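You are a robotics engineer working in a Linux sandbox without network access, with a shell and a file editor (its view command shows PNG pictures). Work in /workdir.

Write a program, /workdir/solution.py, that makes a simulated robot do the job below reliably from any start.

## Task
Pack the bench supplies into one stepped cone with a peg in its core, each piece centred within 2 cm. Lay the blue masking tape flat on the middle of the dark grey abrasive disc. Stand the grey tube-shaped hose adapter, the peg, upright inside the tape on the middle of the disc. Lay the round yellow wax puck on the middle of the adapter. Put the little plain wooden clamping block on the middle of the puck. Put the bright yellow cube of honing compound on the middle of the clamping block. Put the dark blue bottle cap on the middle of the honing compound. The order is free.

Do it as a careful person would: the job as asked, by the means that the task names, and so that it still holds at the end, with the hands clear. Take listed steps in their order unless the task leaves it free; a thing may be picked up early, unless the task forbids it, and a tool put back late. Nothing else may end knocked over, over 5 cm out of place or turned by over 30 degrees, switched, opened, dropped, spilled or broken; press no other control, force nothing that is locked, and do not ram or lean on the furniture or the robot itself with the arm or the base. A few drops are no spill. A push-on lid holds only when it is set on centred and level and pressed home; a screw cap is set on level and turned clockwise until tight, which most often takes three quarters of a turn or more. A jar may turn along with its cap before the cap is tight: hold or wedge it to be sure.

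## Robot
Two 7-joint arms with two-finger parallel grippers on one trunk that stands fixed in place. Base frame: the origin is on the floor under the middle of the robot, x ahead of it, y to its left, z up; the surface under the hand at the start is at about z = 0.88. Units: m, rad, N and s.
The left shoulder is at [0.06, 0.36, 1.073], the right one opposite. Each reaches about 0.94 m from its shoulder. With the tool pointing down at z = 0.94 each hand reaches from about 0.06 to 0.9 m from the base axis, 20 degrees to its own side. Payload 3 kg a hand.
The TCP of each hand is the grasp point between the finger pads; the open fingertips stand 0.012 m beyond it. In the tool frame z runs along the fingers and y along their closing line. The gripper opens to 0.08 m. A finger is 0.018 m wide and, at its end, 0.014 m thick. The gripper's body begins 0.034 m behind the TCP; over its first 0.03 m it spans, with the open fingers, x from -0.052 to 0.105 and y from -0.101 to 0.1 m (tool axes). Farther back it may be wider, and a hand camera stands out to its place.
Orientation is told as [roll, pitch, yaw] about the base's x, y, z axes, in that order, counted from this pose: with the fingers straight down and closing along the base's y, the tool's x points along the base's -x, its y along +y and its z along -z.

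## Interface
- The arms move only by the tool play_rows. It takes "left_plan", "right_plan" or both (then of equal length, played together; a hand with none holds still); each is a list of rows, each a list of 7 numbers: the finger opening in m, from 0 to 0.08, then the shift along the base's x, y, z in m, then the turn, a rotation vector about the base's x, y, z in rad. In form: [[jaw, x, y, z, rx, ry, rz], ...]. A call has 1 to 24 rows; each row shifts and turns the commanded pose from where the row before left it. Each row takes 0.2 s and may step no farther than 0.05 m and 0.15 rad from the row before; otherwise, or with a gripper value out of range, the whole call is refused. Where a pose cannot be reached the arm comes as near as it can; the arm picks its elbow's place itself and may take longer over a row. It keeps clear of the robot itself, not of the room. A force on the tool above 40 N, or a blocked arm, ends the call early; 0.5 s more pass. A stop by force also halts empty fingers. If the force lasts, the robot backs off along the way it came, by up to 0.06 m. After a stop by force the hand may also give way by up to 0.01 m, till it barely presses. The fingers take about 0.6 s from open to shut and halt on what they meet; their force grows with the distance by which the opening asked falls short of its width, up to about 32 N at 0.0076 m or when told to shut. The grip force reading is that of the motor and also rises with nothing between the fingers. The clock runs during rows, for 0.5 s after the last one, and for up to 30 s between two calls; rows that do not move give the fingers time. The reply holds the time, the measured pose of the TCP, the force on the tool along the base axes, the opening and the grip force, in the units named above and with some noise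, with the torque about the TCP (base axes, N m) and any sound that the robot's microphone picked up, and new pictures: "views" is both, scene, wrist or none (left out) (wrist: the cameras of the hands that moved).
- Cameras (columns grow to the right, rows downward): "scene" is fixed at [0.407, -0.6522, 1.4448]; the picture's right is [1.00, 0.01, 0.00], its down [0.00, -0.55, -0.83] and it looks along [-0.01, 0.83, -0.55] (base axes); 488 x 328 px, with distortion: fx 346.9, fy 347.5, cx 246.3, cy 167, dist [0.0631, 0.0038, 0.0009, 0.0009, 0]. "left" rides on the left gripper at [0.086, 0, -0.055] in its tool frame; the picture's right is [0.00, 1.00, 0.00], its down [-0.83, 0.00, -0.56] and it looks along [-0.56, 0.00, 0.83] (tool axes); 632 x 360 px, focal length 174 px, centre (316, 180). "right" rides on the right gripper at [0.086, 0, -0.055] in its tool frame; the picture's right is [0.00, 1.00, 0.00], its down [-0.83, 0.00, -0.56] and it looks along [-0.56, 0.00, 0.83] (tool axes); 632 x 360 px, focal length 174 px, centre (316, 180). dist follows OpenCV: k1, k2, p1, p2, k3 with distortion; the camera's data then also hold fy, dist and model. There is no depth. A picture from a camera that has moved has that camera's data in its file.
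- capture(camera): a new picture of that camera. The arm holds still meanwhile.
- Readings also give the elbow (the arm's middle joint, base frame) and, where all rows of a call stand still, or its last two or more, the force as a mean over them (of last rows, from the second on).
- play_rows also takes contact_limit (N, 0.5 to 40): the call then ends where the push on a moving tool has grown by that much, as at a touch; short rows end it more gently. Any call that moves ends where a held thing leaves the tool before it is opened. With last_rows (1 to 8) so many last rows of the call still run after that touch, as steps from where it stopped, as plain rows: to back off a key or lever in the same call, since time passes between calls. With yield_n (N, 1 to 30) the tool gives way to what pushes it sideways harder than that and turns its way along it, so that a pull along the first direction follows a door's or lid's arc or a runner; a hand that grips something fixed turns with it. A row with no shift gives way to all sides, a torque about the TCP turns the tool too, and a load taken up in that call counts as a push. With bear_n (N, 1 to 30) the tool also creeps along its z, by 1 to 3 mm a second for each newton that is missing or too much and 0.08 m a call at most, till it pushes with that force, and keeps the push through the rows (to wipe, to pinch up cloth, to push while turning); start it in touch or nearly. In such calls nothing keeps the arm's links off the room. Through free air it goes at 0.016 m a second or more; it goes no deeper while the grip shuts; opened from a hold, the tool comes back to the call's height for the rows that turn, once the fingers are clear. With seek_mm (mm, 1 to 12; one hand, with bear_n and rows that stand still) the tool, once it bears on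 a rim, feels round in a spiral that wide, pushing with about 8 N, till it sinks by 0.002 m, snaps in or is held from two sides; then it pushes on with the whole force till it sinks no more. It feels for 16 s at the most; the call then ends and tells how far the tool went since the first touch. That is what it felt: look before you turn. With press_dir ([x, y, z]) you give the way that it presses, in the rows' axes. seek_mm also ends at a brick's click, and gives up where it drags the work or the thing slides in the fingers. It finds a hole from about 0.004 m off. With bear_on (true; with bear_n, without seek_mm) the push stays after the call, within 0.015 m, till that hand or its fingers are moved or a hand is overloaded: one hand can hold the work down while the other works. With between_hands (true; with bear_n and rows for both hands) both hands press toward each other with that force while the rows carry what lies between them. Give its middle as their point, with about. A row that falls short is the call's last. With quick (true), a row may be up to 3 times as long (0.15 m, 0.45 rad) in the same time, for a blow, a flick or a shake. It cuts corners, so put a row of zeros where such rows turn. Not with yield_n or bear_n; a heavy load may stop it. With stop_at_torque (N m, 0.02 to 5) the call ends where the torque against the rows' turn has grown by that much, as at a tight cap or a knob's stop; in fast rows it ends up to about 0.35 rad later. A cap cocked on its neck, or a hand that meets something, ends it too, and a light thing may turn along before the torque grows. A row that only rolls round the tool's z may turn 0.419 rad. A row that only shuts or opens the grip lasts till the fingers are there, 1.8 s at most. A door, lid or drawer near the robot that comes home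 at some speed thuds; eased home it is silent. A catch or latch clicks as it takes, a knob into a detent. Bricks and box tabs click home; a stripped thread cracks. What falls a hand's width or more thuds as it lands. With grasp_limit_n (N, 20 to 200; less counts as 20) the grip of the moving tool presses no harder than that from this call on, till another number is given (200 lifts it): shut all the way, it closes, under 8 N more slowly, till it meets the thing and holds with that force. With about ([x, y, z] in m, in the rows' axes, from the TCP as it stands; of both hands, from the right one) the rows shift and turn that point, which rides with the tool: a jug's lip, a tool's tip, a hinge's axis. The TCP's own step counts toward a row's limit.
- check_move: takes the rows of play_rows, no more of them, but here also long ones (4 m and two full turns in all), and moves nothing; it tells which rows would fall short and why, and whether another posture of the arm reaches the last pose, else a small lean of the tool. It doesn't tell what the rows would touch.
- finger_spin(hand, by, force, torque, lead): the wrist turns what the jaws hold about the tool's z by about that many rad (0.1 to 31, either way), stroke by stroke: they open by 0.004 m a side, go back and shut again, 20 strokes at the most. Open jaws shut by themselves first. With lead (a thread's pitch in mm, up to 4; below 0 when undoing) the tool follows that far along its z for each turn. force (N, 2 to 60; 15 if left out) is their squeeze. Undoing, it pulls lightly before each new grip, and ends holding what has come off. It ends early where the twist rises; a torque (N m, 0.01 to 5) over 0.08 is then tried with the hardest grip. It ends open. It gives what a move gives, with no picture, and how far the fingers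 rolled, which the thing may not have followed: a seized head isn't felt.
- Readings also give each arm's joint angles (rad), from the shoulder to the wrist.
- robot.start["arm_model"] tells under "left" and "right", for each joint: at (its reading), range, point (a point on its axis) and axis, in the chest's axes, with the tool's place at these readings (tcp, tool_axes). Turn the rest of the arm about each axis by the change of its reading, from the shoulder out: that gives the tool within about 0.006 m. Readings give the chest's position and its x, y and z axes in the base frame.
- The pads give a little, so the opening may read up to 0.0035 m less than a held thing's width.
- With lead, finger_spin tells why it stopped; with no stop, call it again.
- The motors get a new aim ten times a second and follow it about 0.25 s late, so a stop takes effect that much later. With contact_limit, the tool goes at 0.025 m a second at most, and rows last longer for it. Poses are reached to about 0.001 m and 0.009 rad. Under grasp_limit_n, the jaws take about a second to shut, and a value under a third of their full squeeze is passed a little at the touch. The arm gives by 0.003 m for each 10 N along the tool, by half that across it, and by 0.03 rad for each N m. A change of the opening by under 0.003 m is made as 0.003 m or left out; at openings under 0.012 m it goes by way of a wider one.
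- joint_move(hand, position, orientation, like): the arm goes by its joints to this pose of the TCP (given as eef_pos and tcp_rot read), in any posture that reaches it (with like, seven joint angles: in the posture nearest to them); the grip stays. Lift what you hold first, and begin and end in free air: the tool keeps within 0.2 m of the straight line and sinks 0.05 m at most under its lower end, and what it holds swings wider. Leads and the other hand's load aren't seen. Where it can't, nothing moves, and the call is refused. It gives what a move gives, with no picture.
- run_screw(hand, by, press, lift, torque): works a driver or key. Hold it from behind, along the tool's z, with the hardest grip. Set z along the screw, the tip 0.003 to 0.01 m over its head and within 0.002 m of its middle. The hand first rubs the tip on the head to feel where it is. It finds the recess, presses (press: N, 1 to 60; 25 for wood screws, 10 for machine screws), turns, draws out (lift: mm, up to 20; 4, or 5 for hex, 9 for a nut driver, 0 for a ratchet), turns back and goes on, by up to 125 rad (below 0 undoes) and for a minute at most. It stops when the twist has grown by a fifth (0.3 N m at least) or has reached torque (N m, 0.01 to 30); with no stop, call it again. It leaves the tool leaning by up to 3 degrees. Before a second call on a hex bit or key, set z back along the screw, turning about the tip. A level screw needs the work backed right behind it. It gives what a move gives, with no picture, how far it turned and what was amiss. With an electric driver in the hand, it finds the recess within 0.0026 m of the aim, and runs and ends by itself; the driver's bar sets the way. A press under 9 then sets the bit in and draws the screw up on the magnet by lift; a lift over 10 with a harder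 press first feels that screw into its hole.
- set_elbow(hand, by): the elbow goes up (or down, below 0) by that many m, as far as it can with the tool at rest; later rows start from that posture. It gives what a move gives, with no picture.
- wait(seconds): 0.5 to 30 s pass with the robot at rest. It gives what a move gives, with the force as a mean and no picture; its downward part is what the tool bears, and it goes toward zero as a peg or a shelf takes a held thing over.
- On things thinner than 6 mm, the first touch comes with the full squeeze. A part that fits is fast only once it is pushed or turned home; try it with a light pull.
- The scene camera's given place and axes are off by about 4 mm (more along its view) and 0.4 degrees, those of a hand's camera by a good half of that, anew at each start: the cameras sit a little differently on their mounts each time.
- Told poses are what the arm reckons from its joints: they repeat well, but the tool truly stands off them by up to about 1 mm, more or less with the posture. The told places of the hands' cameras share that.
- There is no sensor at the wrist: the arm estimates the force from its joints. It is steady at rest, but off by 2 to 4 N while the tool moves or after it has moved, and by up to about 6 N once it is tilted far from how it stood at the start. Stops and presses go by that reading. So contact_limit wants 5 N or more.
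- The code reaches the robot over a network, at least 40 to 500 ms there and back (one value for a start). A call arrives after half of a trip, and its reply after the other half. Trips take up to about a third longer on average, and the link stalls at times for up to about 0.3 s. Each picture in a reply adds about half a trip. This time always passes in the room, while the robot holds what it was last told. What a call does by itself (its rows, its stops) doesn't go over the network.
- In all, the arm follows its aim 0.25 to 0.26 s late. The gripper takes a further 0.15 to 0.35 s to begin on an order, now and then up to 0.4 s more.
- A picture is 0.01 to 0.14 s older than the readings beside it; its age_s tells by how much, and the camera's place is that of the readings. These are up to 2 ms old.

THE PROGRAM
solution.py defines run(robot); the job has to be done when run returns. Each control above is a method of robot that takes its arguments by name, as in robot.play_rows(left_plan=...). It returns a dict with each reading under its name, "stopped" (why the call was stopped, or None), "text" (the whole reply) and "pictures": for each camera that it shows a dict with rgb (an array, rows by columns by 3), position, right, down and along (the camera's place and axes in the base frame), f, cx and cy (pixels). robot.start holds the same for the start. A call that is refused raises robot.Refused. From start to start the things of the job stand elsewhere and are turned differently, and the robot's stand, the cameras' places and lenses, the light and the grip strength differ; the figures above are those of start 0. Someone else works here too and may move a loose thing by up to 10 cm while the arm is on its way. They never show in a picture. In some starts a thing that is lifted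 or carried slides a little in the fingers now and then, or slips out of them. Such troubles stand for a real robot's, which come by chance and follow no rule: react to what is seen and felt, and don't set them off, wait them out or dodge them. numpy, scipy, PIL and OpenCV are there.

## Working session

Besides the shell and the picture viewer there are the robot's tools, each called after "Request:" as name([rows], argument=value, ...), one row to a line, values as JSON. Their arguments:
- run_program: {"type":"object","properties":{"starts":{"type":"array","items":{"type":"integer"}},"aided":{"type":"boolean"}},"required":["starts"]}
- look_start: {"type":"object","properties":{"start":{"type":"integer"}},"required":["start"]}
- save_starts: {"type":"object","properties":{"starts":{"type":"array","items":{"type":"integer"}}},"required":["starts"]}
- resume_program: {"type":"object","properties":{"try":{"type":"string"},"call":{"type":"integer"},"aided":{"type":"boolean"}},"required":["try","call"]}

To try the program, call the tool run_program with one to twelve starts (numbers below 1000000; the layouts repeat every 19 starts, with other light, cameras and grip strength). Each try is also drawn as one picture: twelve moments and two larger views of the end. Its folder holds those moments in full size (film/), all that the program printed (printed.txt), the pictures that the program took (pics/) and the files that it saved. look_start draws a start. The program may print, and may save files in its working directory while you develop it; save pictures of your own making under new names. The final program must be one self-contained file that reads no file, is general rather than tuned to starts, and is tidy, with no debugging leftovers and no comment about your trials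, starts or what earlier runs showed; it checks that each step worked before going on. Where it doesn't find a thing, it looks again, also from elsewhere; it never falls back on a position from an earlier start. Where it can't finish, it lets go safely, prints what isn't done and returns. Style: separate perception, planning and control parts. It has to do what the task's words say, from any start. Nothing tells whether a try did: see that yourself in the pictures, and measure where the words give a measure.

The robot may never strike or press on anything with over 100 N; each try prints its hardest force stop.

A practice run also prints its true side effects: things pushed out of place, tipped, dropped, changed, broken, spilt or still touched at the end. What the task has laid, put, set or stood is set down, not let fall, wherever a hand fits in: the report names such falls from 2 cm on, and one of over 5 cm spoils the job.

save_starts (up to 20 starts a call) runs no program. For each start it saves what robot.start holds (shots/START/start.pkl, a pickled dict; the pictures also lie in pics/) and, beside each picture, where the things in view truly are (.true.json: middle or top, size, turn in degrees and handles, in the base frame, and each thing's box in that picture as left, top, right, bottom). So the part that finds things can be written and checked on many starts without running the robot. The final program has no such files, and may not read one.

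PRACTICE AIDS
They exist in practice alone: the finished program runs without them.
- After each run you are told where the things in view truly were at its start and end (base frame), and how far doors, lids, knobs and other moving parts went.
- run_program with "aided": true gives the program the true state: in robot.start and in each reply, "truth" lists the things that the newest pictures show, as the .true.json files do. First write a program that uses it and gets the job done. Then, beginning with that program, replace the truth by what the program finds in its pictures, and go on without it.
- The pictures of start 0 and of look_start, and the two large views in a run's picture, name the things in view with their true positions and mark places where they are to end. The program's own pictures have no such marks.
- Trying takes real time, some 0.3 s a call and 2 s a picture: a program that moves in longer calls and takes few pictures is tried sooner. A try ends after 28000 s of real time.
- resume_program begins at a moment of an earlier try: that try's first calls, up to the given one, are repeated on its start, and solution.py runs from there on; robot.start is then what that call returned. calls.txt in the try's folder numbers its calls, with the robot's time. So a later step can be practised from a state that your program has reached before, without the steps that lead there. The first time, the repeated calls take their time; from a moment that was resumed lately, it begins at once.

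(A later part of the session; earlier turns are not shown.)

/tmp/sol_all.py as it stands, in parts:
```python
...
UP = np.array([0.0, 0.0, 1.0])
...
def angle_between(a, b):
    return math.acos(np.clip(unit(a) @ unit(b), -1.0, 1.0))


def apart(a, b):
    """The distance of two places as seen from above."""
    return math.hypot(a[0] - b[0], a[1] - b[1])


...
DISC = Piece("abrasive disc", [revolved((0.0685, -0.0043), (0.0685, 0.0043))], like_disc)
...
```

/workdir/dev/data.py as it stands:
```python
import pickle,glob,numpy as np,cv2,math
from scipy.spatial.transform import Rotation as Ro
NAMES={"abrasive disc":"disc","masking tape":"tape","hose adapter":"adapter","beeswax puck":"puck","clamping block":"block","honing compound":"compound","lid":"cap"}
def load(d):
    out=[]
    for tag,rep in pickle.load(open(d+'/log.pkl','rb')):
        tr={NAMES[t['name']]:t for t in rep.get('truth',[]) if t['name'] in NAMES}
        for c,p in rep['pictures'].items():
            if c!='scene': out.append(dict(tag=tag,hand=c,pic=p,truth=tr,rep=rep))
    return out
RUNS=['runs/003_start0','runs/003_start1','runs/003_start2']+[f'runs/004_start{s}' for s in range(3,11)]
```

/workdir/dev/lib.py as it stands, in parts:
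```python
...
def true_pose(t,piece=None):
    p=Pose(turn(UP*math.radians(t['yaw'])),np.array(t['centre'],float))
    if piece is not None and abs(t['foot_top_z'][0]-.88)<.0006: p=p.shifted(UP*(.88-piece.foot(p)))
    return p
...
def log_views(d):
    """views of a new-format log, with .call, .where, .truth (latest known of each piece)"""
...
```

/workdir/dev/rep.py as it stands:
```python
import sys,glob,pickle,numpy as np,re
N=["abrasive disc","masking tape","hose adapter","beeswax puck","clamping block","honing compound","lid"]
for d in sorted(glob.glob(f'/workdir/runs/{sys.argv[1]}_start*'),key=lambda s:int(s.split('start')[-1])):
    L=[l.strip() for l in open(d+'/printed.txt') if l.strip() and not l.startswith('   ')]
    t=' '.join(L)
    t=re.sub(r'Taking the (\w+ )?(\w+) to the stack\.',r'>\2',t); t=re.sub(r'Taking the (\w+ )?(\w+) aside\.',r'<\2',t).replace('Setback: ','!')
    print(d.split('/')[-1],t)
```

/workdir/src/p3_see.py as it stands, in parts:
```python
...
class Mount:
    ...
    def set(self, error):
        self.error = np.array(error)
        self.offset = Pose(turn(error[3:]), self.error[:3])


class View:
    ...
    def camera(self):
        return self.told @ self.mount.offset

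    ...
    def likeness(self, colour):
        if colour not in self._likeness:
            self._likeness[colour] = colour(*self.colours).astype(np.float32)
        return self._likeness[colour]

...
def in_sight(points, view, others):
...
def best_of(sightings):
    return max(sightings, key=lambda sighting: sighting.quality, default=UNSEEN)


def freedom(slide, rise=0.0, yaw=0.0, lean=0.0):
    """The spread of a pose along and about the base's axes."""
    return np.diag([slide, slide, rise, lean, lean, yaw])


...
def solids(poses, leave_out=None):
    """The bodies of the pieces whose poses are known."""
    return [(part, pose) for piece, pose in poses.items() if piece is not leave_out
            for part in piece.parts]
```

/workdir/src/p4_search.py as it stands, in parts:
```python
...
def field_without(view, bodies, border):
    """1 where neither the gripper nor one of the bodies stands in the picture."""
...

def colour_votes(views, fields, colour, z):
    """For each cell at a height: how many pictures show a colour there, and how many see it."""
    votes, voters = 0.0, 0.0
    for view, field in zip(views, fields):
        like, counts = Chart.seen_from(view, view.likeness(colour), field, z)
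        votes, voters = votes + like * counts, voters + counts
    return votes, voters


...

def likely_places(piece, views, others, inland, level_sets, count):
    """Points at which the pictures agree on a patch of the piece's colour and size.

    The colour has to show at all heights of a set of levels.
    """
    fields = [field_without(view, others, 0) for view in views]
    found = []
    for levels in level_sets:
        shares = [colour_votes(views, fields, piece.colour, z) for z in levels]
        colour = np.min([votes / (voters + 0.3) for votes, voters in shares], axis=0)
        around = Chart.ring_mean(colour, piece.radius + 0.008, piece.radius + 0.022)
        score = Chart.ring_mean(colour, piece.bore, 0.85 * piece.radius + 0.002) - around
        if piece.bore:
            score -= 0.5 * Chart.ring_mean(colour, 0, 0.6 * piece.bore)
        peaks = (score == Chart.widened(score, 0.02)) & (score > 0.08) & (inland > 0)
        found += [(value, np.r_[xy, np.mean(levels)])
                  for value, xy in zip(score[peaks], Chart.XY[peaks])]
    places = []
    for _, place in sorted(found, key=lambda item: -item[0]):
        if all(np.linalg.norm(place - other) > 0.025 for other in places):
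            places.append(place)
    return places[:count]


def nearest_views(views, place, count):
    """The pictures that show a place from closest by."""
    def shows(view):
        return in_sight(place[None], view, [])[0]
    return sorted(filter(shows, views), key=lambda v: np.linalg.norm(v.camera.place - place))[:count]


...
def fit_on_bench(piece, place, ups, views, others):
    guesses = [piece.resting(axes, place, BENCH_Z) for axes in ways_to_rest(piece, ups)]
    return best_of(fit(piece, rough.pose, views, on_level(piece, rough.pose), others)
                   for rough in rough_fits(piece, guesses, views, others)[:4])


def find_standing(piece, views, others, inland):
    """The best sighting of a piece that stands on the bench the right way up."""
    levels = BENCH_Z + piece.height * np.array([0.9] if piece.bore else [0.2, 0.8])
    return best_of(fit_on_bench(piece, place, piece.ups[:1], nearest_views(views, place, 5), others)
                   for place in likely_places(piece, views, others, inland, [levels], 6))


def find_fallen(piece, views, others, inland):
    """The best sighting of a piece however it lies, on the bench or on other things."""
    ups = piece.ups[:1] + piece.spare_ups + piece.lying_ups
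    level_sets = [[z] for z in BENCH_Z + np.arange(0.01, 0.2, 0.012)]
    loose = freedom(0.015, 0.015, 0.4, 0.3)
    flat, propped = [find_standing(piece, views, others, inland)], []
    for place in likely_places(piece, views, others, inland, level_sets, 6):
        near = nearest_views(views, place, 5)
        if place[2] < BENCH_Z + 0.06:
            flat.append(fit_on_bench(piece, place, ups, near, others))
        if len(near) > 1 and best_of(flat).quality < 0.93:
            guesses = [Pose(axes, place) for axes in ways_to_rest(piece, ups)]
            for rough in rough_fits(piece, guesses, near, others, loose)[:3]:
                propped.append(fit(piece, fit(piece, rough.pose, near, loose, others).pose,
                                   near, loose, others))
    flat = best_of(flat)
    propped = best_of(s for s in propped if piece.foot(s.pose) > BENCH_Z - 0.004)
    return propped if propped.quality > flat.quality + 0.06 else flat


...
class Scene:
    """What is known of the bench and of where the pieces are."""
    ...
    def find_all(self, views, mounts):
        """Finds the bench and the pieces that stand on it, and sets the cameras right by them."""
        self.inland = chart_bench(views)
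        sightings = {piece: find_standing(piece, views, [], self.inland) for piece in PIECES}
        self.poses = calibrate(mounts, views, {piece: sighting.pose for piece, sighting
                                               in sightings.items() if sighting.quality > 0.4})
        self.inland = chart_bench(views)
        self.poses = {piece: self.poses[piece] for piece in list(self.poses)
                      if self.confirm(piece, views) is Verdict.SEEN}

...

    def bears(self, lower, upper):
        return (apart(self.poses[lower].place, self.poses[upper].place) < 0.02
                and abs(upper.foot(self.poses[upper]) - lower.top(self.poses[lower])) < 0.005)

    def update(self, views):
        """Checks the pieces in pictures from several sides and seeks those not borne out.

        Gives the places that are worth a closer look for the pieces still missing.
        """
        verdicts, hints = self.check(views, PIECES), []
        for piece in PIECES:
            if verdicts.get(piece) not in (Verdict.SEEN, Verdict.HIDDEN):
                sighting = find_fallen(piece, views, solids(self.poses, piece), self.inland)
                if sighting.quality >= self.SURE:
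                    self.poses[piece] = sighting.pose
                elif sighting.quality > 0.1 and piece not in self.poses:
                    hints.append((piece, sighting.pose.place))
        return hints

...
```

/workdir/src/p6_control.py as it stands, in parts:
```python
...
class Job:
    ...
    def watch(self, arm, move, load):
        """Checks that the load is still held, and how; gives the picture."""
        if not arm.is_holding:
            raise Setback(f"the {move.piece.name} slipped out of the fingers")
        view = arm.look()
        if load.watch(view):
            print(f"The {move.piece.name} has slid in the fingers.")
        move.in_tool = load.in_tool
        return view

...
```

```bash
cd /workdir; python3 dev/rep.py 009 | sed 's/ slipped out of the fingers//g; s/Looking from where the hand is: the \(left\|right\) hand did not reach its place./[short]/g' | cut -c1-2500; python3 - <<'EOF'
import pickle
for s in (19,20,21,22):
    log=pickle.load(open(f'/workdir/runs/009_start{s}/log.pkl','rb')); tr={}
    for name,k,rep,w in log:
        for t in rep.get('truth') or []: tr[t['name']]=t
    print(s,[(n[:9],tr[n]['tilt'],tr[n]['foot_top_z']) for n in ["masking tape","hose adapter","beeswax puck","clamping block","honing compound","lid"]])
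EOF
```

```text
009_start19 >tape DROP masking tape 11 of 11 [short] !the masking tape. >tape >adapter DROP hose adapter 7 of 9 !the hose adapter. Searching for: hose adapter. >adapter >puck DROP wax puck 2 of 8 [short] !the wax puck. >puck >block >compound DROP honing compound 4 of 13 !the honing compound. >compound >cap DROP bottle cap 4 of 7 !the bottle cap. >cap The stack is complete.
009_start20 >tape >adapter The hose adapter has slid in the fingers. DROP hose adapter 6 of 9 !the hose adapter. >adapter The hose adapter has slid in the fingers. !the hose adapter did not touch down where it should. !the hose adapter did not touch down where it should. !the hose adapter. !the hose adapter did not touch down where it should. Searching for: hose adapter. >adapter >puck >block DROP clamping block 8 of 8 !the clamping block. Searching for: clamping block. Searching for: clamping block. >block >compound DROP honing compound 3 of 7 [short] !the honing compound. <compound >compound The honing compound has slid in the fingers. The honing compound has slid in the fingers. !the honing compound did not touch down where it should. >compound >cap The bottle cap has slid in the fingers. The bottle cap has slid in the fingers. DROP bottle cap 2 of 7 [short] !the bottle cap. >cap The stack is complete.
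009_start21 >tape >adapter >puck [short] !the wax puck is not where it was. >puck DROP wax puck 4 of 4 !the wax puck. >puck >block >compound DROP honing compound 7 of 8 !the honing compound. <compound !the hand was held up with the honing compound. >puck [short] !the fingers did not get round the wax puck. >puck !the stack is not as it was left. >puck The wax puck has slid in the fingers. The wax puck has slid in the fingers. >puck The wax puck has slid in the fingers. The wax puck has slid in the fingers. >puck The wax puck has slid in the fingers. The wax puck has slid in the fingers. The wax puck has slid in the fingers. The wax puck has slid in the fingers. !the wax puck did not touch down where it should. >puck !the fingers did not get round the wax puck. >puck !the fingers did not get round the wax puck. >puck !the fingers did not get round the wax puck. >puck >puck !the wax puck did not touch down where it should. >puck >puck >puck The wax puck has slid in the fingers. !the wax puck did not touch down where it should. >puck !the wax puck did not touch down where it should. >puck The wax puck has slid in the fingers. !the wax puck did not touch down where it should. >puck The wax puck has slid in the fingers. !the wax puck did not touch down where it should. >puck >puck >puck >puck The wax puck has slid in the fingers. >puck The wax puck has slid in the fingers. >puck >puck >puck The wax puck has slid in the fingers. !the wax puck did not touch down where it should. >puck >puck >puck >puck >puck >puck >puck >puck >puck >puck >puck The wax puck has slid in the fingers. >puck >puck !the wax puck is not where it was. Not done: wax puck, clamping block, honing compound, bottle cap.
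009_start22 >tape >adapter DROP hose adapter 3 of 9 !the hose adapter. >adapter >puck DROP wax puck 5 of 11 !the wax puck. >puck >block DROP clamping block 1 of 4 !the clamping block. >block >compound DROP honing compound 2 of 6 [short] !the honing compound. >compound >cap DROP bottle cap 3 of 9 !the bottle cap. >cap The stack is complete.
19 [('masking t', 0, [0.889, 0.914]), ('hose adap', 0, [0.889, 0.979]), ('beeswax p', 0, [0.979, 1.001]), ('clamping ', 0, [1.001, 1.027]), ('honing co', 0, [1.027, 1.053]), ('lid', 0, [1.053, 1.069])]
20 [('masking t', 0, [0.889, 0.914]), ('hose adap', 0, [0.889, 0.979]), ('beeswax p', 0, [0.979, 1.001]), ('clamping ', 0, [1.001, 1.027]), ('honing co', 180, [1.027, 1.053]), ('lid', 0, [1.053, 1.069])]
21 [('masking t', 0, [0.889, 0.914]), ('hose adap', 58, [0.871, 0.999]), ('beeswax p', 30, [0.873, 0.941]), ('clamping ', 90, [0.88, 0.92]), ('honing co', 0, [0.88, 0.906]), ('lid', 0, [0.88, 0.896])]
22 [('masking t', 0, [0.889, 0.914]), ('hose adap', 0, [0.889, 0.979]), ('beeswax p', 0, [0.979, 1.001]), ('clamping ', 0, [1.001, 1.027]), ('honing co', 90, [1.027, 1.063]), ('lid', 0, [1.063, 1.079])]
```

```bash
cd /workdir && cat > dev/seg.sh <<'EOF'
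#!/bin/bash
# seg.sh run pattern nlines [occurrence]
f=/workdir/runs/$1/printed.txt; n=$(grep -n "$2" $f | sed -n "${4:-1}p" | cut -d: -f1)
sed -n "$n,$((n+$3))p" $f | grep -v "look_from\|travel<rest\|check every" | sed 's/stopped in row/STOP/; s/(\(left\|right\) hand): the force on the tool//; s/follow<//; s/<transfer//; s/<deliver//; s/      /  /; s/array//g' | cut -c1-150
EOF
chmod +x dev/seg.sh; dev/seg.sh 009_start21 "DROP honing" 95; python3 - <<'EOF'
import pickle
log=pickle.load(open(f'/workdir/runs/006_start18/log.pkl','rb')); tr={}
for name,k,rep,w in log:
    for t in rep.get('truth') or []: tr[t['name']]=t
print([(n[:9],tr[n]['tilt']) for n in ["masking tape","hose adapter","beeswax puck","clamping block","honing compound","lid"]])
EOF
```

```text
DROP honing compound 7 of 8
   #170 t292.8 carry r n9 [0.4251, 0.0529, 1.0599] [0.005, -0.002, 0.896] F [1.9, 0.6, 0.5] o 0.0557  
  truth honing compound [0.424, 0.052, 1.04] -39.0 0 [1.027, 1.053]
   #171 t294.2 carry r n1 [0.4251, 0.0528, 1.0904] [0.005, -0.002, 0.904] F [2.1, 0.5, -0.3] o 0.0796  
   #172 t295.7 carry r n1 [0.425, 0.0528, 1.0903] [0.005, -0.002, 0.904] F [2.1, 0.4, -0.3] o 0.0  
   #174 t299.5 withdraw r n7 [0.4249, 0.0524, 1.1623] [0.005, -0.002, 0.904] F [2.1, -0.8, -1.0] o 0.0  
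   #175 t301.0 set_jaw<withdraw r n1 [0.4252, 0.0524, 1.1626] [0.005, -0.002, 0.904] F [2.3, -0.9, -0.8] o 0.0536  
  confirm bottle cap SEEN [ 0.5858 -0.2806  0.888 ] q0.96
  confirm clamping block DOUBTFUL [0.4251 0.072  1.0136] q0.58
  confirm wax puck SEEN [0.4261 0.0721 0.9896] q0.90
  confirm masking tape SEEN [0.4256 0.0721 0.9011] q0.98
  confirm abrasive disc SEEN [0.4256 0.0715 0.8843] q0.96
  find_fallen clamping block q0.62 (([ 0.5408, -0.6887,  0.893 ]), ([0., 0., 1.]))
  find_fallen honing compound q1.00 (([0.4246, 0.051 , 1.0402]), ([0.02, 0.03, 1.  ]))
Setback: the honing compound slipped out of the fingers.
Taking the honing compound aside.
   #185 t332.4 travel<take r n24 [0.4237, 0.0505, 1.153] [-0.016, -0.002, 0.885] F [1.1, -0.1, 0.3] o 0.0536  
   #186 t333.4 set_jaw<take r n1 [0.4239, 0.0506, 1.1528] [-0.016, 0.0, 0.888] F [1.1, 0.1, 0.3] o 0.0536  
  confirm honing compound SEEN [0.4245 0.0508 1.0402] q1.00
   #188 t335.4 reach_round<take r n5 [0.4236, 0.0524, 1.0829] [-0.014, 0.0, 0.888] F [0.3, 0.9, 0.1] o 0.0536  
  confirm honing compound SEEN [0.4248 0.0506 1.0402] q0.99
   #190 t338.4 reach_round<take r n10 [0.4253, 0.0502, 1.0417] [-0.016, -0.002, 0.879] F [1.6, -0.8, 0.4] o 0.0536  
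   #191 t340.3 set_jaw<take r n1 [0.4253, 0.0501, 1.0418] [-0.016, -0.002, 0.879] F [1.6, -0.7, 0.3] o 0.0357  
  confirm honing compound SEEN [0.4259 0.05   1.0402] q0.97
   #193 t343.7 carry r n14 [0.419, -0.0583, 0.9317] [-0.019, 0.009, 0.88] F [0.9, -0.9, 4.4] o 0.0359 STOP 11  passed its limit 
  truth hose adapter [0.424, 0.062, 0.936] -153.0 60 [0.873, 0.999]
  truth beeswax puck [0.419, -0.017, 0.916] 64.0 56 [0.875, 0.957]
  truth clamping block [0.46, -0.055, 0.9] -157.0 90 [0.88, 0.92]
  truth honing compound [0.42, -0.058, 0.931] -40.0 7 [0.916, 0.947]
   #195 t345.8 carry r n5 [0.4194, -0.1198, 0.9514] [0.005, 0.028, 0.892] F [1.8, -0.2, 0.1] o 0.0359  
  truth honing compound [0.42, -0.119, 0.951] -39.0 5 [0.936, 0.966]
   #197 t349.2 lower r n12 [0.4198, -0.1203, 0.9] [-0.002, 0.033, 0.892] F [1.9, 0.3, -0.1] o 0.0357  
  truth honing compound [0.42, -0.12, 0.899] -39.0 5 [0.884, 0.915]
   #198 t351.9 lower r n13 [0.4197, -0.1203, 0.8949] [0.004, 0.03, 0.894] F [1.6, 1.2, -0.2] o 0.0357 STOP 10  changed by as mu 
  truth honing compound [0.42, -0.12, 0.895] -39.0 4 [0.88, 0.909]
   #199 t353.2 set_jaw<withdraw r n1 [0.4197, -0.1203, 0.8948] [0.004, 0.03, 0.894] F [1.5, 1.2, -0.2] o 0.0458  
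  truth honing compound [0.42, -0.119, 0.893] -38.0 0 [0.88, 0.906]
   #200 t355.3 withdraw r n7 [0.4204, -0.1193, 0.9665] [0.002, 0.028, 0.894] F [1.1, 0.5, -0.3] o 0.0458  
   #201 t356.7 set_jaw<withdraw r n1 [0.4203, -0.1192, 0.9662] [0.002, 0.026, 0.894] F [0.3, 0.2, -0.6] o 0.0538  
  confirm bottle cap SEEN [ 0.5861 -0.2811  0.888 ] q0.93
  confirm honing compound SEEN [ 0.4209 -0.1202  0.893 ] q1.00
  confirm wax puck GONE [0.4261 0.0721 0.9896] q0.00
  confirm hose adapter DOUBTFUL [0.4256 0.0711 0.9336] q0.18
  confirm masking tape DOUBTFUL [0.4256 0.0721 0.9011] q0.49
  confirm abrasive disc SEEN [0.4254 0.0726 0.8843] q0.72
  find_fallen masking tape q0.04 (([ 0.6514, -0.0088,  0.8925]), ([0., 0., 1.]))
  find_fallen hose adapter q0.20 (([ 0.6144, -0.5171,  0.9174]), ([ 1.  ,  0.  , -0.09]))
  find_fallen wax puck q0.99 (([ 0.4195, -0.0177,  0.9162]), ([0.16, 0.81, 0.56]))
Setback: the hand was held up with the honing compound.
Taking the wax puck to the stack.
   #213 t393.4 travel<take l n19 [0.4156, -0.0453, 1.0486] [0.0, 0.525, -1.689] F [-0.7, 0.9, 0.5] o 0.08  
   #214 t394.3 set_jaw<take l n1 [0.4156, -0.0451, 1.0487] [0.002, 0.522, -1.686] F [-1.3, 0.4, -0.3] o 0.08  
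  confirm wax puck SEEN [ 0.4197 -0.018   0.9162] q1.00
   #216 t396.6 reach_round<take l n6 [0.4165, -0.0457, 0.9637] [0.0, 0.527, -1.702] F [-1.0, -1.1, 0.0] o 0.08  
  confirm wax puck SEEN [ 0.4195 -0.018   0.9162] q1.00
   #218 t399.6 reach_round<take l n11 [0.4189, -0.0284, 0.9346] [0.007, 0.526, -1.7] F [-3.2, 0.7, -0.8] o 0.08 STOP 10  changed by as muc 
   #219 t401.9 withdraw<take l n8 [0.4147, -0.0529, 1.0078] [0.005, 0.525, -1.7] F [0.0, 0.4, 0.1] o 0.08  
   #220 t402.9 set_jaw<withdraw<take l n1 [0.4147, -0.0531, 1.0075] [0.005, 0.525, -1.7] F [-0.2, 0.1, 0.2] o 0.08  
Looking from where the hand is: the left hand did not reach its place.
  confirm bottle cap SEEN [ 0.5878 -0.2818  0.888 ] q0.89
  confirm honing compound SEEN [ 0.4213 -0.1202  0.893 ] q1.00
  confirm wax puck SEEN [ 0.42   -0.0175  0.9162] q1.00
  confirm hose adapter DOUBTFUL [0.4256 0.0711 0.9336] q0.16
  confirm masking tape SEEN [0.4267 0.0738 0.9011] q0.68
  confirm abrasive disc SEEN [0.426  0.0737 0.8843] q0.82
  find_fallen hose adapter q0.26 (([ 0.6177, -0.5127,  0.9302]), ([ 0.95,  0.06, -0.3 ]))
Setback: the fingers did not get round the wax puck.
Taking the wax puck to the stack.
   #231 t431.9 travel<take r n17 [0.4166, -0.0328, 1.0588] [-0.004, -0.258, 1.437] F [2.8, -1.2, -0.1] o 0.0538  
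   #232 t433.2 set_jaw<take r n1 [0.4167, -0.0329, 1.0589] [-0.003, -0.262, 1.437] F [2.7, -1.1, -0.3] o 0.0796  
  confirm wax puck SEEN [ 0.4195 -0.0177  0.9162] q1.00
   #234 t435.4 reach_round<take r n6 [0.4177, -0.0334, 0.9756] [-0.003, -0.262, 1.428] F [1.2, -1.3, -0.8] o 0.0796  
  confirm wax puck SEEN [ 0.4194 -0.0179  0.9162] q0.94
   #236 t438.8 reach_round<take r n12 [0.4191, -0.019, 0.9234] [0.005, -0.258, 1.466] F [1.3, -1.0, -0.2] o 0.0796  
   #237 t440.7 set_jaw<take r n1 [0.419, -0.0191, 0.9234] [0.005, -0.258, 1.466] F [1.3, -1.0, -0.3] o 0.0728  
  confirm wax puck SEEN [ 0.4195 -0.018   0.9162] q0.87
   #239 t444.9 carry r n15 [0.4283, 0.0764, 1.0247] [0.103, 0.709, 1.032] F [-0.1, 0.4, 0.7] o 0.0728  
  truth beeswax puck [0.425, 0.073, 1.019] 44.0 3 [1.006, 1.033]
[('masking t', 0), ('hose adap', 0), ('beeswax p', 180), ('clamping ', 180), ('honing co', 0), ('lid', 0)]
```

```bash
cd /workdir && dev/seg.sh 009_start20 "DROP hose" 128 | grep -v "confirm \(abra\|mask\|wax\|clamp\|honi\|bottle\)" | cut -c1-135
```

```text
DROP hose adapter 6 of 9
   #66 t114.3 carry l n8 [0.4575, 0.167, 0.9985] [0.0, -0.005, -0.42] F [-0.1, 0.9, -0.6] o 0.08  
  truth hose adapter [0.459, 0.17, 0.958] 71.0 4 [0.911, 1.006]
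   #67 t115.1 carry l n1 [0.4575, 0.1672, 1.0285] [0.0, -0.005, -0.42] F [0.3, 0.5, 0.4] o 0.08  
  truth hose adapter [0.47, 0.249, 0.921] 46.0 72 [0.869, 0.973]
   #68 t116.6 carry l n1 [0.4574, 0.1671, 1.029] [0.0, -0.005, -0.419] F [0.1, 0.2, 0.9] o 0.0  
  truth hose adapter [0.475, 0.286, 0.912] 2.0 88 [0.871, 0.954]
   #70 t120.5 withdraw l n8 [0.4567, 0.1673, 1.1149] [0.0, -0.007, -0.419] F [0.3, -0.6, 0.5] o 0.0  
   #71 t122.1 set_jaw<withdraw l n1 [0.4571, 0.1672, 1.114] [0.0, -0.005, -0.419] F [-0.2, -0.4, 0.8] o 0.0798  
  find_fallen hose adapter q0.99 (([0.4746, 0.2863, 0.9118]), ([0.71, 0.71, 0.03]))
Setback: the hose adapter slipped out of the fingers.
Taking the hose adapter to the stack.
   #81 t148.5 travel<take l n24 [0.4862, 0.2686, 1.0704] [-0.332, 0.014, -0.093] F [-1.3, -0.9, 0.8] o 0.0798  
   #82 t151.8 travel<take l n14 [0.4826, 0.3439, 1.0506] [-0.007, -0.525, -1.7] F [-1.8, -2.5, 0.9] o 0.0798  
   #83 t152.6 set_jaw<take l n1 [0.4827, 0.344, 1.0504] [-0.011, -0.525, -1.695] F [-1.9, -2.4, 0.8] o 0.0798  
  confirm hose adapter SEEN [0.4746 0.2859 0.9118] q0.87
   #85 t154.3 reach_round<take l n5 [0.4811, 0.3426, 0.9731] [0.005, -0.527, -1.686] F [-1.3, -2.3, 1.8] o 0.0798  
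   #87 t157.8 reach_round<take l n14 [0.4777, 0.3144, 0.9218] [0.002, -0.52, -1.684] F [-2.4, -1.1, 1.3] o 0.0798  
   #88 t159.6 set_jaw<take l n1 [0.4776, 0.3144, 0.9218] [0.0, -0.52, -1.684] F [-2.6, -1.0, 1.3] o 0.0664  
   #90 t161.4 carry l n5 [0.4708, 0.2607, 0.9755] [0.009, -0.136, -1.688] F [0.1, -0.1, -0.6] o 0.0664  
  truth hose adapter [0.468, 0.238, 0.955] 53.0 66 [0.9, 1.011]
The hose adapter has slid in the fingers.
   #92 t164.5 carry l n11 [0.448, 0.1021, 1.0078] [-0.007, 1.014, -1.702] F [2.4, 2.1, 0.3] o 0.0664  
  truth hose adapter [0.449, 0.112, 0.978] 70.0 1 [0.933, 1.024]
   #94 t167.6 lower l n11 [0.4486, 0.1019, 0.9632] [0.009, 1.021, -1.688] F [1.3, 1.1, 0.7] o 0.0664 STOP 11  changed by as muc 
  truth hose adapter [0.45, 0.111, 0.934] 70.0 0 [0.889, 0.979]
   #95 t168.9 lower l n16 [0.4485, 0.1019, 0.9632] [0.009, 1.021, -1.69] F [1.3, 1.1, 0.9] o 0.0664 STOP 3  changed by as much 
   #96 t170.1 lower l n16 [0.4484, 0.1019, 0.9632] [0.009, 1.021, -1.688] F [1.4, 1.1, 0.9] o 0.0664 STOP 3  changed by as much 
   #98 t171.4 carry l n3 [0.4487, 0.1008, 1.0] [-0.007, 1.014, -1.702] F [2.0, 0.9, -1.3] o 0.0664  
  truth hose adapter [0.449, 0.11, 0.971] 70.0 1 [0.925, 1.016]
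   #100 t174.2 lower l n10 [0.4491, 0.1026, 0.9635] [0.0, 1.026, -1.694] F [4.2, 1.0, 3.2] o 0.0664 STOP 10  changed by as muc 
  truth hose adapter [0.45, 0.112, 0.934] 70.0 0 [0.889, 0.98]
   #101 t175.6 lower l n17 [0.449, 0.1025, 0.9635] [0.0, 1.025, -1.694] F [4.2, 1.1, 3.1] o 0.0664 STOP 4  changed by as much 
   #102 t176.8 lower l n17 [0.4489, 0.1028, 0.9635] [0.003, 1.021, -1.691] F [3.7, 0.8, 2.1] o 0.0664 STOP 3  changed by as much 
   #104 t178.1 carry l n3 [0.4491, 0.1016, 0.9988] [0.0, 1.016, -1.703] F [1.1, 0.9, -0.2] o 0.0664  
  truth hose adapter [0.45, 0.111, 0.97] 70.0 1 [0.924, 1.015]
   #106 t180.8 lower l n9 [0.4482, 0.1021, 0.9636] [0.004, 1.017, -1.693] F [1.9, 1.4, 1.2] o 0.0664 STOP 9  changed by as much 
  truth hose adapter [0.449, 0.111, 0.934] 70.0 0 [0.889, 0.98]
   #107 t182.1 lower l n17 [0.448, 0.1018, 0.9635] [0.007, 1.021, -1.69] F [1.4, 1.1, 0.7] o 0.0664 STOP 4  changed by as much 
   #108 t183.4 lower l n17 [0.4481, 0.1018, 0.9637] [-0.003, 1.016, -1.7] F [1.5, 1.1, 1.4] o 0.0664 STOP 4  changed by as much 
   #110 t186.6 carry l n12 [0.4292, 0.2915, 0.9952] [-0.005, 1.016, -1.7] F [1.6, 0.1, 0.5] o 0.0664  
  truth hose adapter [0.43, 0.301, 0.966] 70.0 1 [0.92, 1.012]
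   #112 t189.6 lower l n10 [0.4293, 0.2915, 0.9546] [-0.003, 1.016, -1.7] F [2.0, 0.1, 2.0] o 0.0664 STOP 10  changed by as muc 
  truth hose adapter [0.43, 0.301, 0.925] 70.0 1 [0.88, 0.971]
   #113 t190.8 lower l n16 [0.4291, 0.2913, 0.9545] [0.0, 1.018, -1.696] F [2.4, 0.2, 2.0] o 0.0664 STOP 4  changed by as much 
   #114 t192.2 lower l n16 [0.4289, 0.2911, 0.9545] [0.0, 1.019, -1.694] F [2.4, 0.7, 2.0] o 0.0664 STOP 4  changed by as much 
   #116 t193.5 carry l n3 [0.4292, 0.2923, 0.9963] [-0.004, 1.017, -1.699] F [2.2, 0.9, 0.2] o 0.0664  
  truth hose adapter [0.43, 0.301, 0.967] 70.0 1 [0.921, 1.012]
   #118 t196.5 lower l n11 [0.4282, 0.2912, 0.9542] [0.012, 1.024, -1.693] F [1.5, 1.3, 0.3] o 0.0664 STOP 11  changed by as muc 
  truth hose adapter [0.429, 0.3, 0.925] 70.0 0 [0.88, 0.97]
   #119 t197.7 lower l n16 [0.4285, 0.2913, 0.9544] [0.002, 1.021, -1.702] F [1.9, 0.3, 0.2] o 0.0664 STOP 3  changed by as much 
   #120 t199.0 lower l n16 [0.4284, 0.291, 0.9544] [0.0, 1.019, -1.703] F [2.0, -0.3, -0.2] o 0.0664 STOP 3  changed by as much 
   #122 t200.3 carry l n3 [0.4285, 0.2916, 0.9958] [0.011, 1.018, -1.688] F [2.9, 0.4, 0.0] o 0.0664  
  truth hose adapter [0.43, 0.301, 0.966] 70.0 0 [0.921, 1.012]
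   #124 t203.4 lower l n11 [0.4293, 0.291, 0.9545] [-0.011, 1.021, -1.705] F [2.4, 1.6, 0.7] o 0.0664 STOP 11  changed by as muc 
  truth hose adapter [0.43, 0.3, 0.925] 70.0 1 [0.88, 0.971]
   #125 t204.7 lower l n16 [0.4292, 0.2909, 0.9545] [-0.011, 1.021, -1.705] F [2.0, 1.3, 0.8] o 0.0664 STOP 4  changed by as much 
   #126 t205.9 lower l n16 [0.4289, 0.2911, 0.9545] [-0.009, 1.021, -1.705] F [2.6, 0.7, 0.8] o 0.0664 STOP 3  changed by as much 
Setback: the hose adapter did not touch down where it should.
   #128 t208.3 carry l n8 [0.3941, 0.3864, 0.9955] [0.003, 1.016, -1.69] F [1.9, -0.7, -1.6] o 0.0664  
  truth hose adapter [0.395, 0.395, 0.966] 70.0 1 [0.921, 1.012]
   #130 t211.2 lower l n10 [0.394, 0.387, 0.9542] [0.005, 1.018, -1.696] F [3.8, 1.0, 1.7] o 0.0664 STOP 10  changed by as muc 
  truth hose adapter [0.395, 0.396, 0.925] 70.0 0 [0.88, 0.97]
   #131 t212.4 lower l n16 [0.3938, 0.3868, 0.9542] [0.005, 1.018, -1.696] F [3.7, 0.5, 1.1] o 0.0664 STOP 3  changed by as much 
   #132 t213.6 lower l n16 [0.3936, 0.3865, 0.9542] [0.005, 1.018, -1.696] F [3.6, 0.5, 0.6] o 0.0664 STOP 3  changed by as much 
   #134 t214.9 carry l n3 [0.3946, 0.3873, 0.9961] [-0.007, 1.016, -1.702] F [3.4, 0.5, -1.0] o 0.0664  
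  truth hose adapter [0.395, 0.396, 0.967] 70.0 1 [0.921, 1.012]
   #136 t218.1 lower l n11 [0.3935, 0.3864, 0.9544] [-0.004, 1.016, -1.698] F [1.6, 2.0, 1.7] o 0.0664 STOP 11  changed by as muc 
  truth hose adapter [0.395, 0.395, 0.925] 70.0 0 [0.88, 0.971]
   #137 t219.3 lower l n16 [0.3933, 0.3861, 0.9544] [-0.006, 1.017, -1.698] F [1.3, 1.8, 1.1] o 0.0664 STOP 4  changed by as much 
   #138 t220.5 lower l n16 [0.3932, 0.3859, 0.9544] [-0.006, 1.017, -1.698] F [1.4, 2.2, 1.1] o 0.0664 STOP 3  changed by as much 
   #140 t221.9 carry l n3 [0.394, 0.3869, 0.9957] [0.005, 1.016, -1.693] F [0.4, 0.1, -1.5] o 0.0664  
  truth hose adapter [0.395, 0.396, 0.967] 70.0 0 [0.921, 1.012]
   #142 t224.9 lower l n10 [0.394, 0.3865, 0.9542] [0.005, 1.018, -1.691] F [1.4, 1.8, 1.7] o 0.0664 STOP 10  changed by as muc 
  truth hose adapter [0.395, 0.396, 0.925] 70.0 0 [0.88, 0.97]
   #143 t226.0 lower l n16 [0.394, 0.3864, 0.9542] [0.005, 1.016, -1.691] F [1.6, 1.3, 1.6] o 0.0664 STOP 3  changed by as much 
   #144 t227.1 lower l n16 [0.3939, 0.3863, 0.9541] [0.005, 1.018, -1.691] F [1.5, 1.5, 1.9] o 0.0664 STOP 3  changed by as much 
Setback: the hose adapter did not touch down where it should.
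   #146 t228.9 carry l n8 [0.4215, 0.4004, 0.9964] [0.002, 1.023, -1.702] F [2.4, -0.2, -0.9] o 0.0 STOP 4 (left hand): the held thing 
Setback: the hose adapter slipped out of the fingers.
   #148 t232.8 withdraw<abandon l n9 [0.4137, 0.3466, 1.0591] [0.0, 1.021, -1.702] F [3.1, 1.9, -1.6] o 0.0  
   #149 t234.4 set_jaw<withdraw<abandon l n1 [0.414, 0.3461, 1.0592] [0.0, 1.023, -1.702] F [3.1, 2.1, -1.8] o 0.0798  
  find_fallen hose adapter q0.44 (([0.6321, 0.2669, 0.9174]), ([ 1.  ,  0.  , -0.09]))
Setback: the hose adapter did not touch down where it should.
Searching for: hose adapter.
  find_fallen hose adapter q0.79 (([0.3945, 0.395 , 0.925 ]), ([0., 0., 1.]))
```

```bash
cd /workdir && dev/seg.sh 009_start20 "DROP clamp" 260 | grep -v "confirm \(abra\|mask\|wax\|hose\|bottle\)" | grep -v "set_jaw\|travel<take" | cut -c1-135 | head -90
```

```text
DROP clamping block 8 of 8
   #244 t400.9 carry r n10 [0.45, 0.1094, 1.0347] [-0.004, 0.002, 0.78] F [-0.6, 0.0, -0.1] o 0.0597  
  truth clamping block [0.448, 0.108, 1.014] 45.0 0 [1.001, 1.027]
   #245 t402.1 carry r n1 [0.4494, 0.1092, 1.0652] [-0.004, 0.002, 0.78] F [-0.8, 0.3, -1.0] o 0.0795  
   #246 t403.9 carry r n1 [0.4494, 0.1091, 1.0652] [-0.004, 0.002, 0.78] F [-0.9, 0.3, -1.0] o 0.0  
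   #248 t407.4 withdraw r n7 [0.4492, 0.1091, 1.1374] [-0.002, 0.0, 0.78] F [-0.1, -0.3, 0.7] o 0.0  
  find_fallen clamping block q0.55 (([ 0.4288, -0.3313,  0.893 ]), ([0., 0., 1.]))
Setback: the clamping block slipped out of the fingers.
Searching for: clamping block.
  confirm honing compound SEEN [ 0.4548 -0.1633  0.893 ] 
  find_fallen clamping block q0.50 (([ 0.4103, -0.407 ,  0.8998]), ([0., 1., 0.]))
  confirm honing compound SEEN [ 0.4547 -0.1643  0.893 ] q0.91
  find_fallen clamping block q0.51 (([0.6068, 0.1039, 0.893 ]), ([0., 0., 1.]))
Searching for: clamping block.
  confirm honing compound SEEN [ 0.4546 -0.163   0.893 ] 
  find_fallen clamping block q0.97 (([0.4475, 0.1085, 1.0132]), ([0.  , 0.01, 1.  ]))
Taking the clamping block to the stack.
  confirm clamping block SEEN [0.4475 0.1087 1.0132] q0.95
   #340 t594.0 reach_round<take l n5 [0.4472, 0.1088, 1.0559] [0.0, 0.0, -0.785] F [2.0, -1.8, -0.8] o 0.0661  
  confirm clamping block SEEN [0.4477 0.1083 1.0132] q0.98
   #342 t596.8 reach_round<take l n10 [0.4475, 0.1081, 1.0145] [0.0, -0.001, -0.785] F [-0.1, -1.0, 0.3] o 0.0661  
  confirm clamping block SEEN [0.4479 0.1081 1.0132] q0.95
   #345 t600.4 carry l n2 [0.4496, 0.1085, 1.0347] [-0.004, -0.018, -0.785] F [-0.6, -0.7, -1.1] o 0.0476  
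  truth clamping block [0.45, 0.109, 1.034] 45.0 1 [1.021, 1.048]
   #347 t601.9 lower l n4 [0.4476, 0.1093, 1.0199] [0.0, -0.011, -0.794] F [-0.7, -0.7, -0.5] o 0.0476  
  truth clamping block [0.448, 0.109, 1.02] 44.0 1 [1.007, 1.033]
   #348 t604.4 lower l n13 [0.4475, 0.1094, 1.0148] [0.0, -0.012, -0.785] F [-0.2, 0.2, 0.3] o 0.0476 STOP 10  changed by as muc 
  truth clamping block [0.448, 0.109, 1.014] 45.0 1 [1.001, 1.028]
   #350 t607.4 withdraw l n7 [0.447, 0.1094, 1.086] [0.0, -0.014, -0.787] F [-0.5, -0.8, 0.2] o 0.0574  
  confirm clamping block SEEN [0.4472 0.1098 1.0136] q0.99
Taking the honing compound to the stack.
  confirm honing compound SEEN [ 0.4542 -0.163   0.893 ] q1.00
   #357 t614.6 reach_round<take l n7 [0.4541, -0.1636, 0.9358] [-0.002, 0.003, -0.012] F [-1.2, 0.1, 0.2] o 0.0534  
  confirm honing compound SEEN [ 0.4541 -0.1629  0.893 ] q1.00
   #359 t617.3 reach_round<take l n10 [0.4544, -0.1623, 0.8938] [0.003, -0.003, -0.021] F [0.3, -0.5, 1.3] o 0.0534  
  confirm honing compound SEEN [ 0.4547 -0.1619  0.893 ] q0.95
   #362 t621.6 carry l n9 [0.5308, -0.0242, 0.9058] [-0.002, 0.0, -0.286] F [-0.9, -1.1, -0.2] o 0.0357  
  truth honing compound [0.531, -0.024, 0.905] 74.0 0 [0.892, 0.918]
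   #364 t623.9 carry l n7 [0.5002, 0.0267, 1.0129] [0.0, -0.005, -0.384] F [0.6, -0.5, -1.2] o 0.0357  
  truth honing compound [0.501, 0.027, 1.012] 68.0 0 [0.999, 1.025]
DROP honing compound 3 of 7
   #366 t625.9 carry l n5 [0.489, 0.0428, 1.0606] [0.002, -0.007, -0.417] F [-0.4, -1.1, -1.0] o 0.0557  
  truth honing compound [0.528, 0.039, 0.893] 26.0 115 [0.869, 0.916]
   #367 t627.1 carry l n1 [0.4894, 0.0431, 1.0902] [0.002, -0.007, -0.417] F [-1.3, 0.9, -2.1] o 0.0795  
   #368 t628.5 carry l n1 [0.4894, 0.0431, 1.0902] [0.002, -0.007, -0.417] F [-1.3, 0.9, -2.2] o 0.0  
   #370 t632.0 withdraw l n7 [0.4885, 0.0431, 1.1621] [0.002, -0.007, -0.417] F [0.1, -0.9, -2.6] o 0.0  
Looking from where the hand is: the left hand did not reach its place.
  confirm clamping block SEEN [0.4473 0.1096 1.0136] q0.95
  find_fallen honing compound q0.99 (([0.5278, 0.039 , 0.892 ]), ([ 0.  ,  0.89, -0.45]))
Setback: the honing compound slipped out of the fingers.
Taking the honing compound aside.
  confirm honing compound SEEN [0.5272 0.0413 0.892 ] q0.99
   #385 t666.2 reach_round<take r n6 [0.5338, 0.0292, 0.9405] [0.0, -0.26, 2.016] F [-0.7, 0.6, -1.1] o 0.0536  
  confirm honing compound SEEN [0.5273 0.0417 0.892 ] q0.96
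   #387 t669.0 reach_round<take r n11 [0.5272, 0.0414, 0.8965] [0.0, -0.26, 2.016] F [-0.7, -0.9, -0.4] o 0.0536  
  confirm honing compound SEEN [0.527  0.0419 0.892 ] q0.81
   #390 t674.1 carry r n13 [0.5283, -0.0437, 0.9097] [-0.018, -0.215, 0.785] F [-0.4, -0.3, -0.7] o 0.0357  
  truth honing compound [0.527, -0.045, 0.906] -45.0 112 [0.883, 0.93]
   #392 t675.6 carry r n4 [0.5301, -0.0653, 0.9089] [0.003, -0.26, 0.475] F [-0.3, -0.1, -2.4] o 0.0357  
  truth honing compound [0.528, -0.066, 0.905] -63.0 115 [0.882, 0.929]
   #394 t676.9 lower r n3 [0.5292, -0.0656, 0.9018] [0.003, -0.26, 0.466] F [-0.6, -0.7, -1.0] o 0.0357  
  truth honing compound [0.527, -0.067, 0.898] -63.0 115 [0.875, 0.922]
   #395 t679.3 lower r n13 [0.5291, -0.0654, 0.8962] [-0.005, -0.26, 0.47] F [-0.5, -0.4, -0.3] o 0.0357 STOP 9  changed by as muc 
  truth honing compound [0.527, -0.067, 0.893] -63.0 115 [0.869, 0.916]
   #397 t682.4 withdraw r n7 [0.5189, -0.0706, 0.9711] [-0.005, -0.26, 0.47] F [0.0, -0.1, -0.7] o 0.0455  
  confirm honing compound SEEN [ 0.5286 -0.0653  0.892 ] q1.00
Taking the honing compound to the stack.
  confirm honing compound SEEN [ 0.5281 -0.0656  0.892 ] q0.98
   #404 t688.1 reach_round<take r n5 [0.5405, -0.0597, 0.9422] [-0.005, 0.265, 0.491] F [0.0, 0.4, 0.1] o 0.0536  
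  confirm honing compound SEEN [ 0.528  -0.0657  0.892 ] q1.00
   #406 t691.0 reach_round<take r n11 [0.5286, -0.0649, 0.8972] [0.005, 0.257, 0.476] F [-0.2, 0.5, 0.4] o 0.0536  
  confirm honing compound SEEN [ 0.5277 -0.0649  0.892 ] q0.98
   #409 t694.8 carry r n6 [0.4363, -0.0515, 0.9105] [0.004, -0.164, 0.476] F [-0.1, -0.2, -2.3] o 0.0357  
  truth honing compound [0.436, -0.052, 0.906] -63.0 139 [0.883, 0.929]
The honing compound has slid in the fingers.
   #411 t696.5 carry r n4 [0.3982, -0.0115, 0.9097] [0.007, -0.33, 0.476] F [0.0, -0.4, -1.8] o 0.0357  
  truth honing compound [0.399, -0.011, 0.905] -63.0 148 [0.884, 0.927]
The honing compound has slid in the fingers.
   #413 t699.9 carry r n12 [0.4434, 0.1059, 1.0617] [0.01, -0.614, 0.474] F [-0.3, 0.7, -2.1] o 0.0357  
  truth honing compound [0.445, 0.107, 1.058] -63.0 165 [1.04, 1.075]
  confirm clamping block SEEN [0.45   0.1112 1.0136] q0.99
   #415 t702.0 lower r n5 [0.4434, 0.1066, 1.0456] [0.008, -0.614, 0.474] F [-1.1, 0.5, 0.3] o 0.0357 STOP 5  changed by as muc 
  truth honing compound [0.445, 0.108, 1.042] -63.0 165 [1.024, 1.06]
   #416 t703.5 lower r n14 [0.4433, 0.1066, 1.0456] [0.008, -0.614, 0.474] F [-1.1, 0.3, 0.0] o 0.0357 STOP 5  changed by as muc 
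   #417 t704.9 lower r n14 [0.4432, 0.1067, 1.0456] [0.008, -0.614, 0.474] F [-1.0, 0.2, 0.1] o 0.0357 STOP 4  changed by as muc 
   #419 t706.0 carry r n2 [0.4441, 0.1068, 1.0616] [0.01, -0.614, 0.481] F [-1.1, -0.2, -1.8] o 0.0357  
  truth honing compound [0.446, 0.108, 1.058] -62.0 165 [1.04, 1.076]
  confirm clamping block SEEN [0.4495 0.1112 1.0136] q1.00
   #421 t707.8 lower r n5 [0.4431, 0.1062, 1.0455] [0.011, -0.616, 0.473] F [-0.2, -1.3, 2.9] o 0.0357  
  truth honing compound [0.445, 0.107, 1.042] -63.0 165 [1.024, 1.059]
```

```bash
cd /workdir && python3 - <<'EOF'
def sub(path, old, new):
    s=open(path).read(); assert s.count(old)==1,(path,old,s.count(old))
    open(path,'w').write(s.replace(old,new))
P='src/p4_search.py'
sub(P,'''def colour_votes(''','''def field_for(piece, view, known):
    """1 where the picture may show a piece: not on a known one, unless in the other's colour."""
    field = view.open_field
    for other, pose in known.items():
        stands_out = view.likeness(piece.colour) > view.likeness(other.colour) + 0.2
        field = field * np.maximum(field_without(view, solids({other: pose}), 0), stands_out)
    return field


def colour_votes(''')
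sub(P,'def likely_places(piece, views, others, inland','def likely_places(piece, views, known, inland')
sub(P,'fields = [field_without(view, others, 0) for view in views]','fields = [field_for(piece, view, known) for view in views]')
sub(P,'''def find_standing(piece, views, others, inland):''','''def find_standing(piece, views, known, inland):''')
sub(P,'''    return best_of(fit_on_bench(piece, place, piece.ups[:1], nearest_views(views, place, 5), others)
                   for place in likely_places(piece, views, others, inland, [levels], 6))''','''    return best_of(
        fit_on_bench(piece, place, piece.ups[:1], nearest_views(views, place, 5), solids(known))
        for place in likely_places(piece, views, known, inland, [levels], 6))''')
sub(P,'def find_fallen(piece, views, others, inland)','def find_fallen(piece, views, known, inland)')
sub(P,'''    loose = freedom(0.015, 0.015, 0.4, 0.3)
    flat, propped = [find_standing(piece, views, others, inland)], []
    for place in likely_places(piece, views, others, inland, level_sets, 6):''','''    loose, others = freedom(0.015, 0.015, 0.4, 0.3), solids(known)
    flat, propped = [find_standing(piece, views, known, inland)], []
    for place in likely_places(piece, views, known, inland, level_sets, 6):''')
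sub(P,'find_standing(piece, views, [], self.inland)','find_standing(piece, views, {}, self.inland)')
sub(P,'''        return in_sight(place[None], view, [])[0]
''','''        return np.linalg.norm(view.camera.place - place) < 0.55 and in_sight(place[None], view, [])[0]
''')
sub(P,'find_fallen(piece, views, solids(self.poses, piece), self.inland)','find_fallen(piece, views, self.others(piece), self.inland)')
sub(P,'''    def bears(self''','''    def others(self, piece):
        return {other: pose for other, pose in self.poses.items() if other is not piece}

    def bears(self''')
EOF
cat > dev/bed.py <<'EOF'
"""find_fallen on the review groups of logs: pieces near the reviewed place, against the truth"""
import sys; sys.path.insert(0,'/workdir/dev')
from lib import *
import os
def groups(d):
    mounts,V,log=log_views(d)
    sc=Scene(); sc.find_all(V[:16],list(mounts.values()))
    G=[]
    for v in V[16:]:
        if 'look_from' not in v.where: continue
        if G and v.call-G[-1][-1].call<=4 and (v.where==G[-1][-1].where) and len(G[-1])<(16 if 'survey' in v.where else 4): G[-1].append(v)
        else: G.append([v])
    return sc,G
def cases(d):
    sc,G=groups(d); seen=set()
    for g in G:
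        tr=g[-1].truth; mid=np.mean([v.tool.place for v in g],0)
        for p,t in tr.items():
            if p is DISC or (len(g)<8 and apart(t['centre'],mid)>.2): continue
            upright_=t['tilt']<3 or t['tilt']>177
            covered=any(q is not p and apart(u['centre'],t['centre'])<.03 and u['centre'][2]>t['centre'][2]+.01 for q,u in tr.items())
            if covered or (upright_ and t['foot_top_z'][0]<.881 and apart(t['centre'],tr[DISC]['centre'])>.13): continue
            key=(p.name,tuple(np.round(t['centre'],2)),len(g)>8)
            if key in seen: continue
            seen.add(key)
            known={q:true_pose(u,q) for q,u in tr.items() if q is not p and (u['tilt']<3 or u['tilt']>177)}
            yield sc,g,p,t,known
if __name__=='__main__':
  for d in sys.argv[1:]:
    for sc,g,p,t,known in cases(d):
        t0=time.time(); s=find_fallen(p,g,known,sc.inland)
        err=np.linalg.norm(s.pose.place-t['centre'])*1e3 if s.pose else -1
        tilt=math.degrees(angle_between(s.pose.axes[:,2],UP)) if s.pose else -1
        flag='' if err<5 and s.quality>.72 else '  <<<<'
        print(d[4:],g[0].call,len(g),p.name[:14],'z%.3f tilt %d'%(t['centre'][2],t['tilt']),'-> q%.2f err %.0f tilt %.0f'%(s.quality,err,tilt),'%.0fs'%(time.time()-t0),flag,flush=True)
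EOF
(timeout 550 python3 dev/bed.py 009_start19 009_start20 009_start22 006_start18 > /tmp/b1.txt &  timeout 550 python3 dev/bed.py 009_start21 006_start6 006_start10 > /tmp/b2.txt; wait); cat /tmp/b1.txt /tmp/b2.txt | wc -l; cat /tmp/b1.txt /tmp/b2.txt | grep "<<<"
```

```text
0
```

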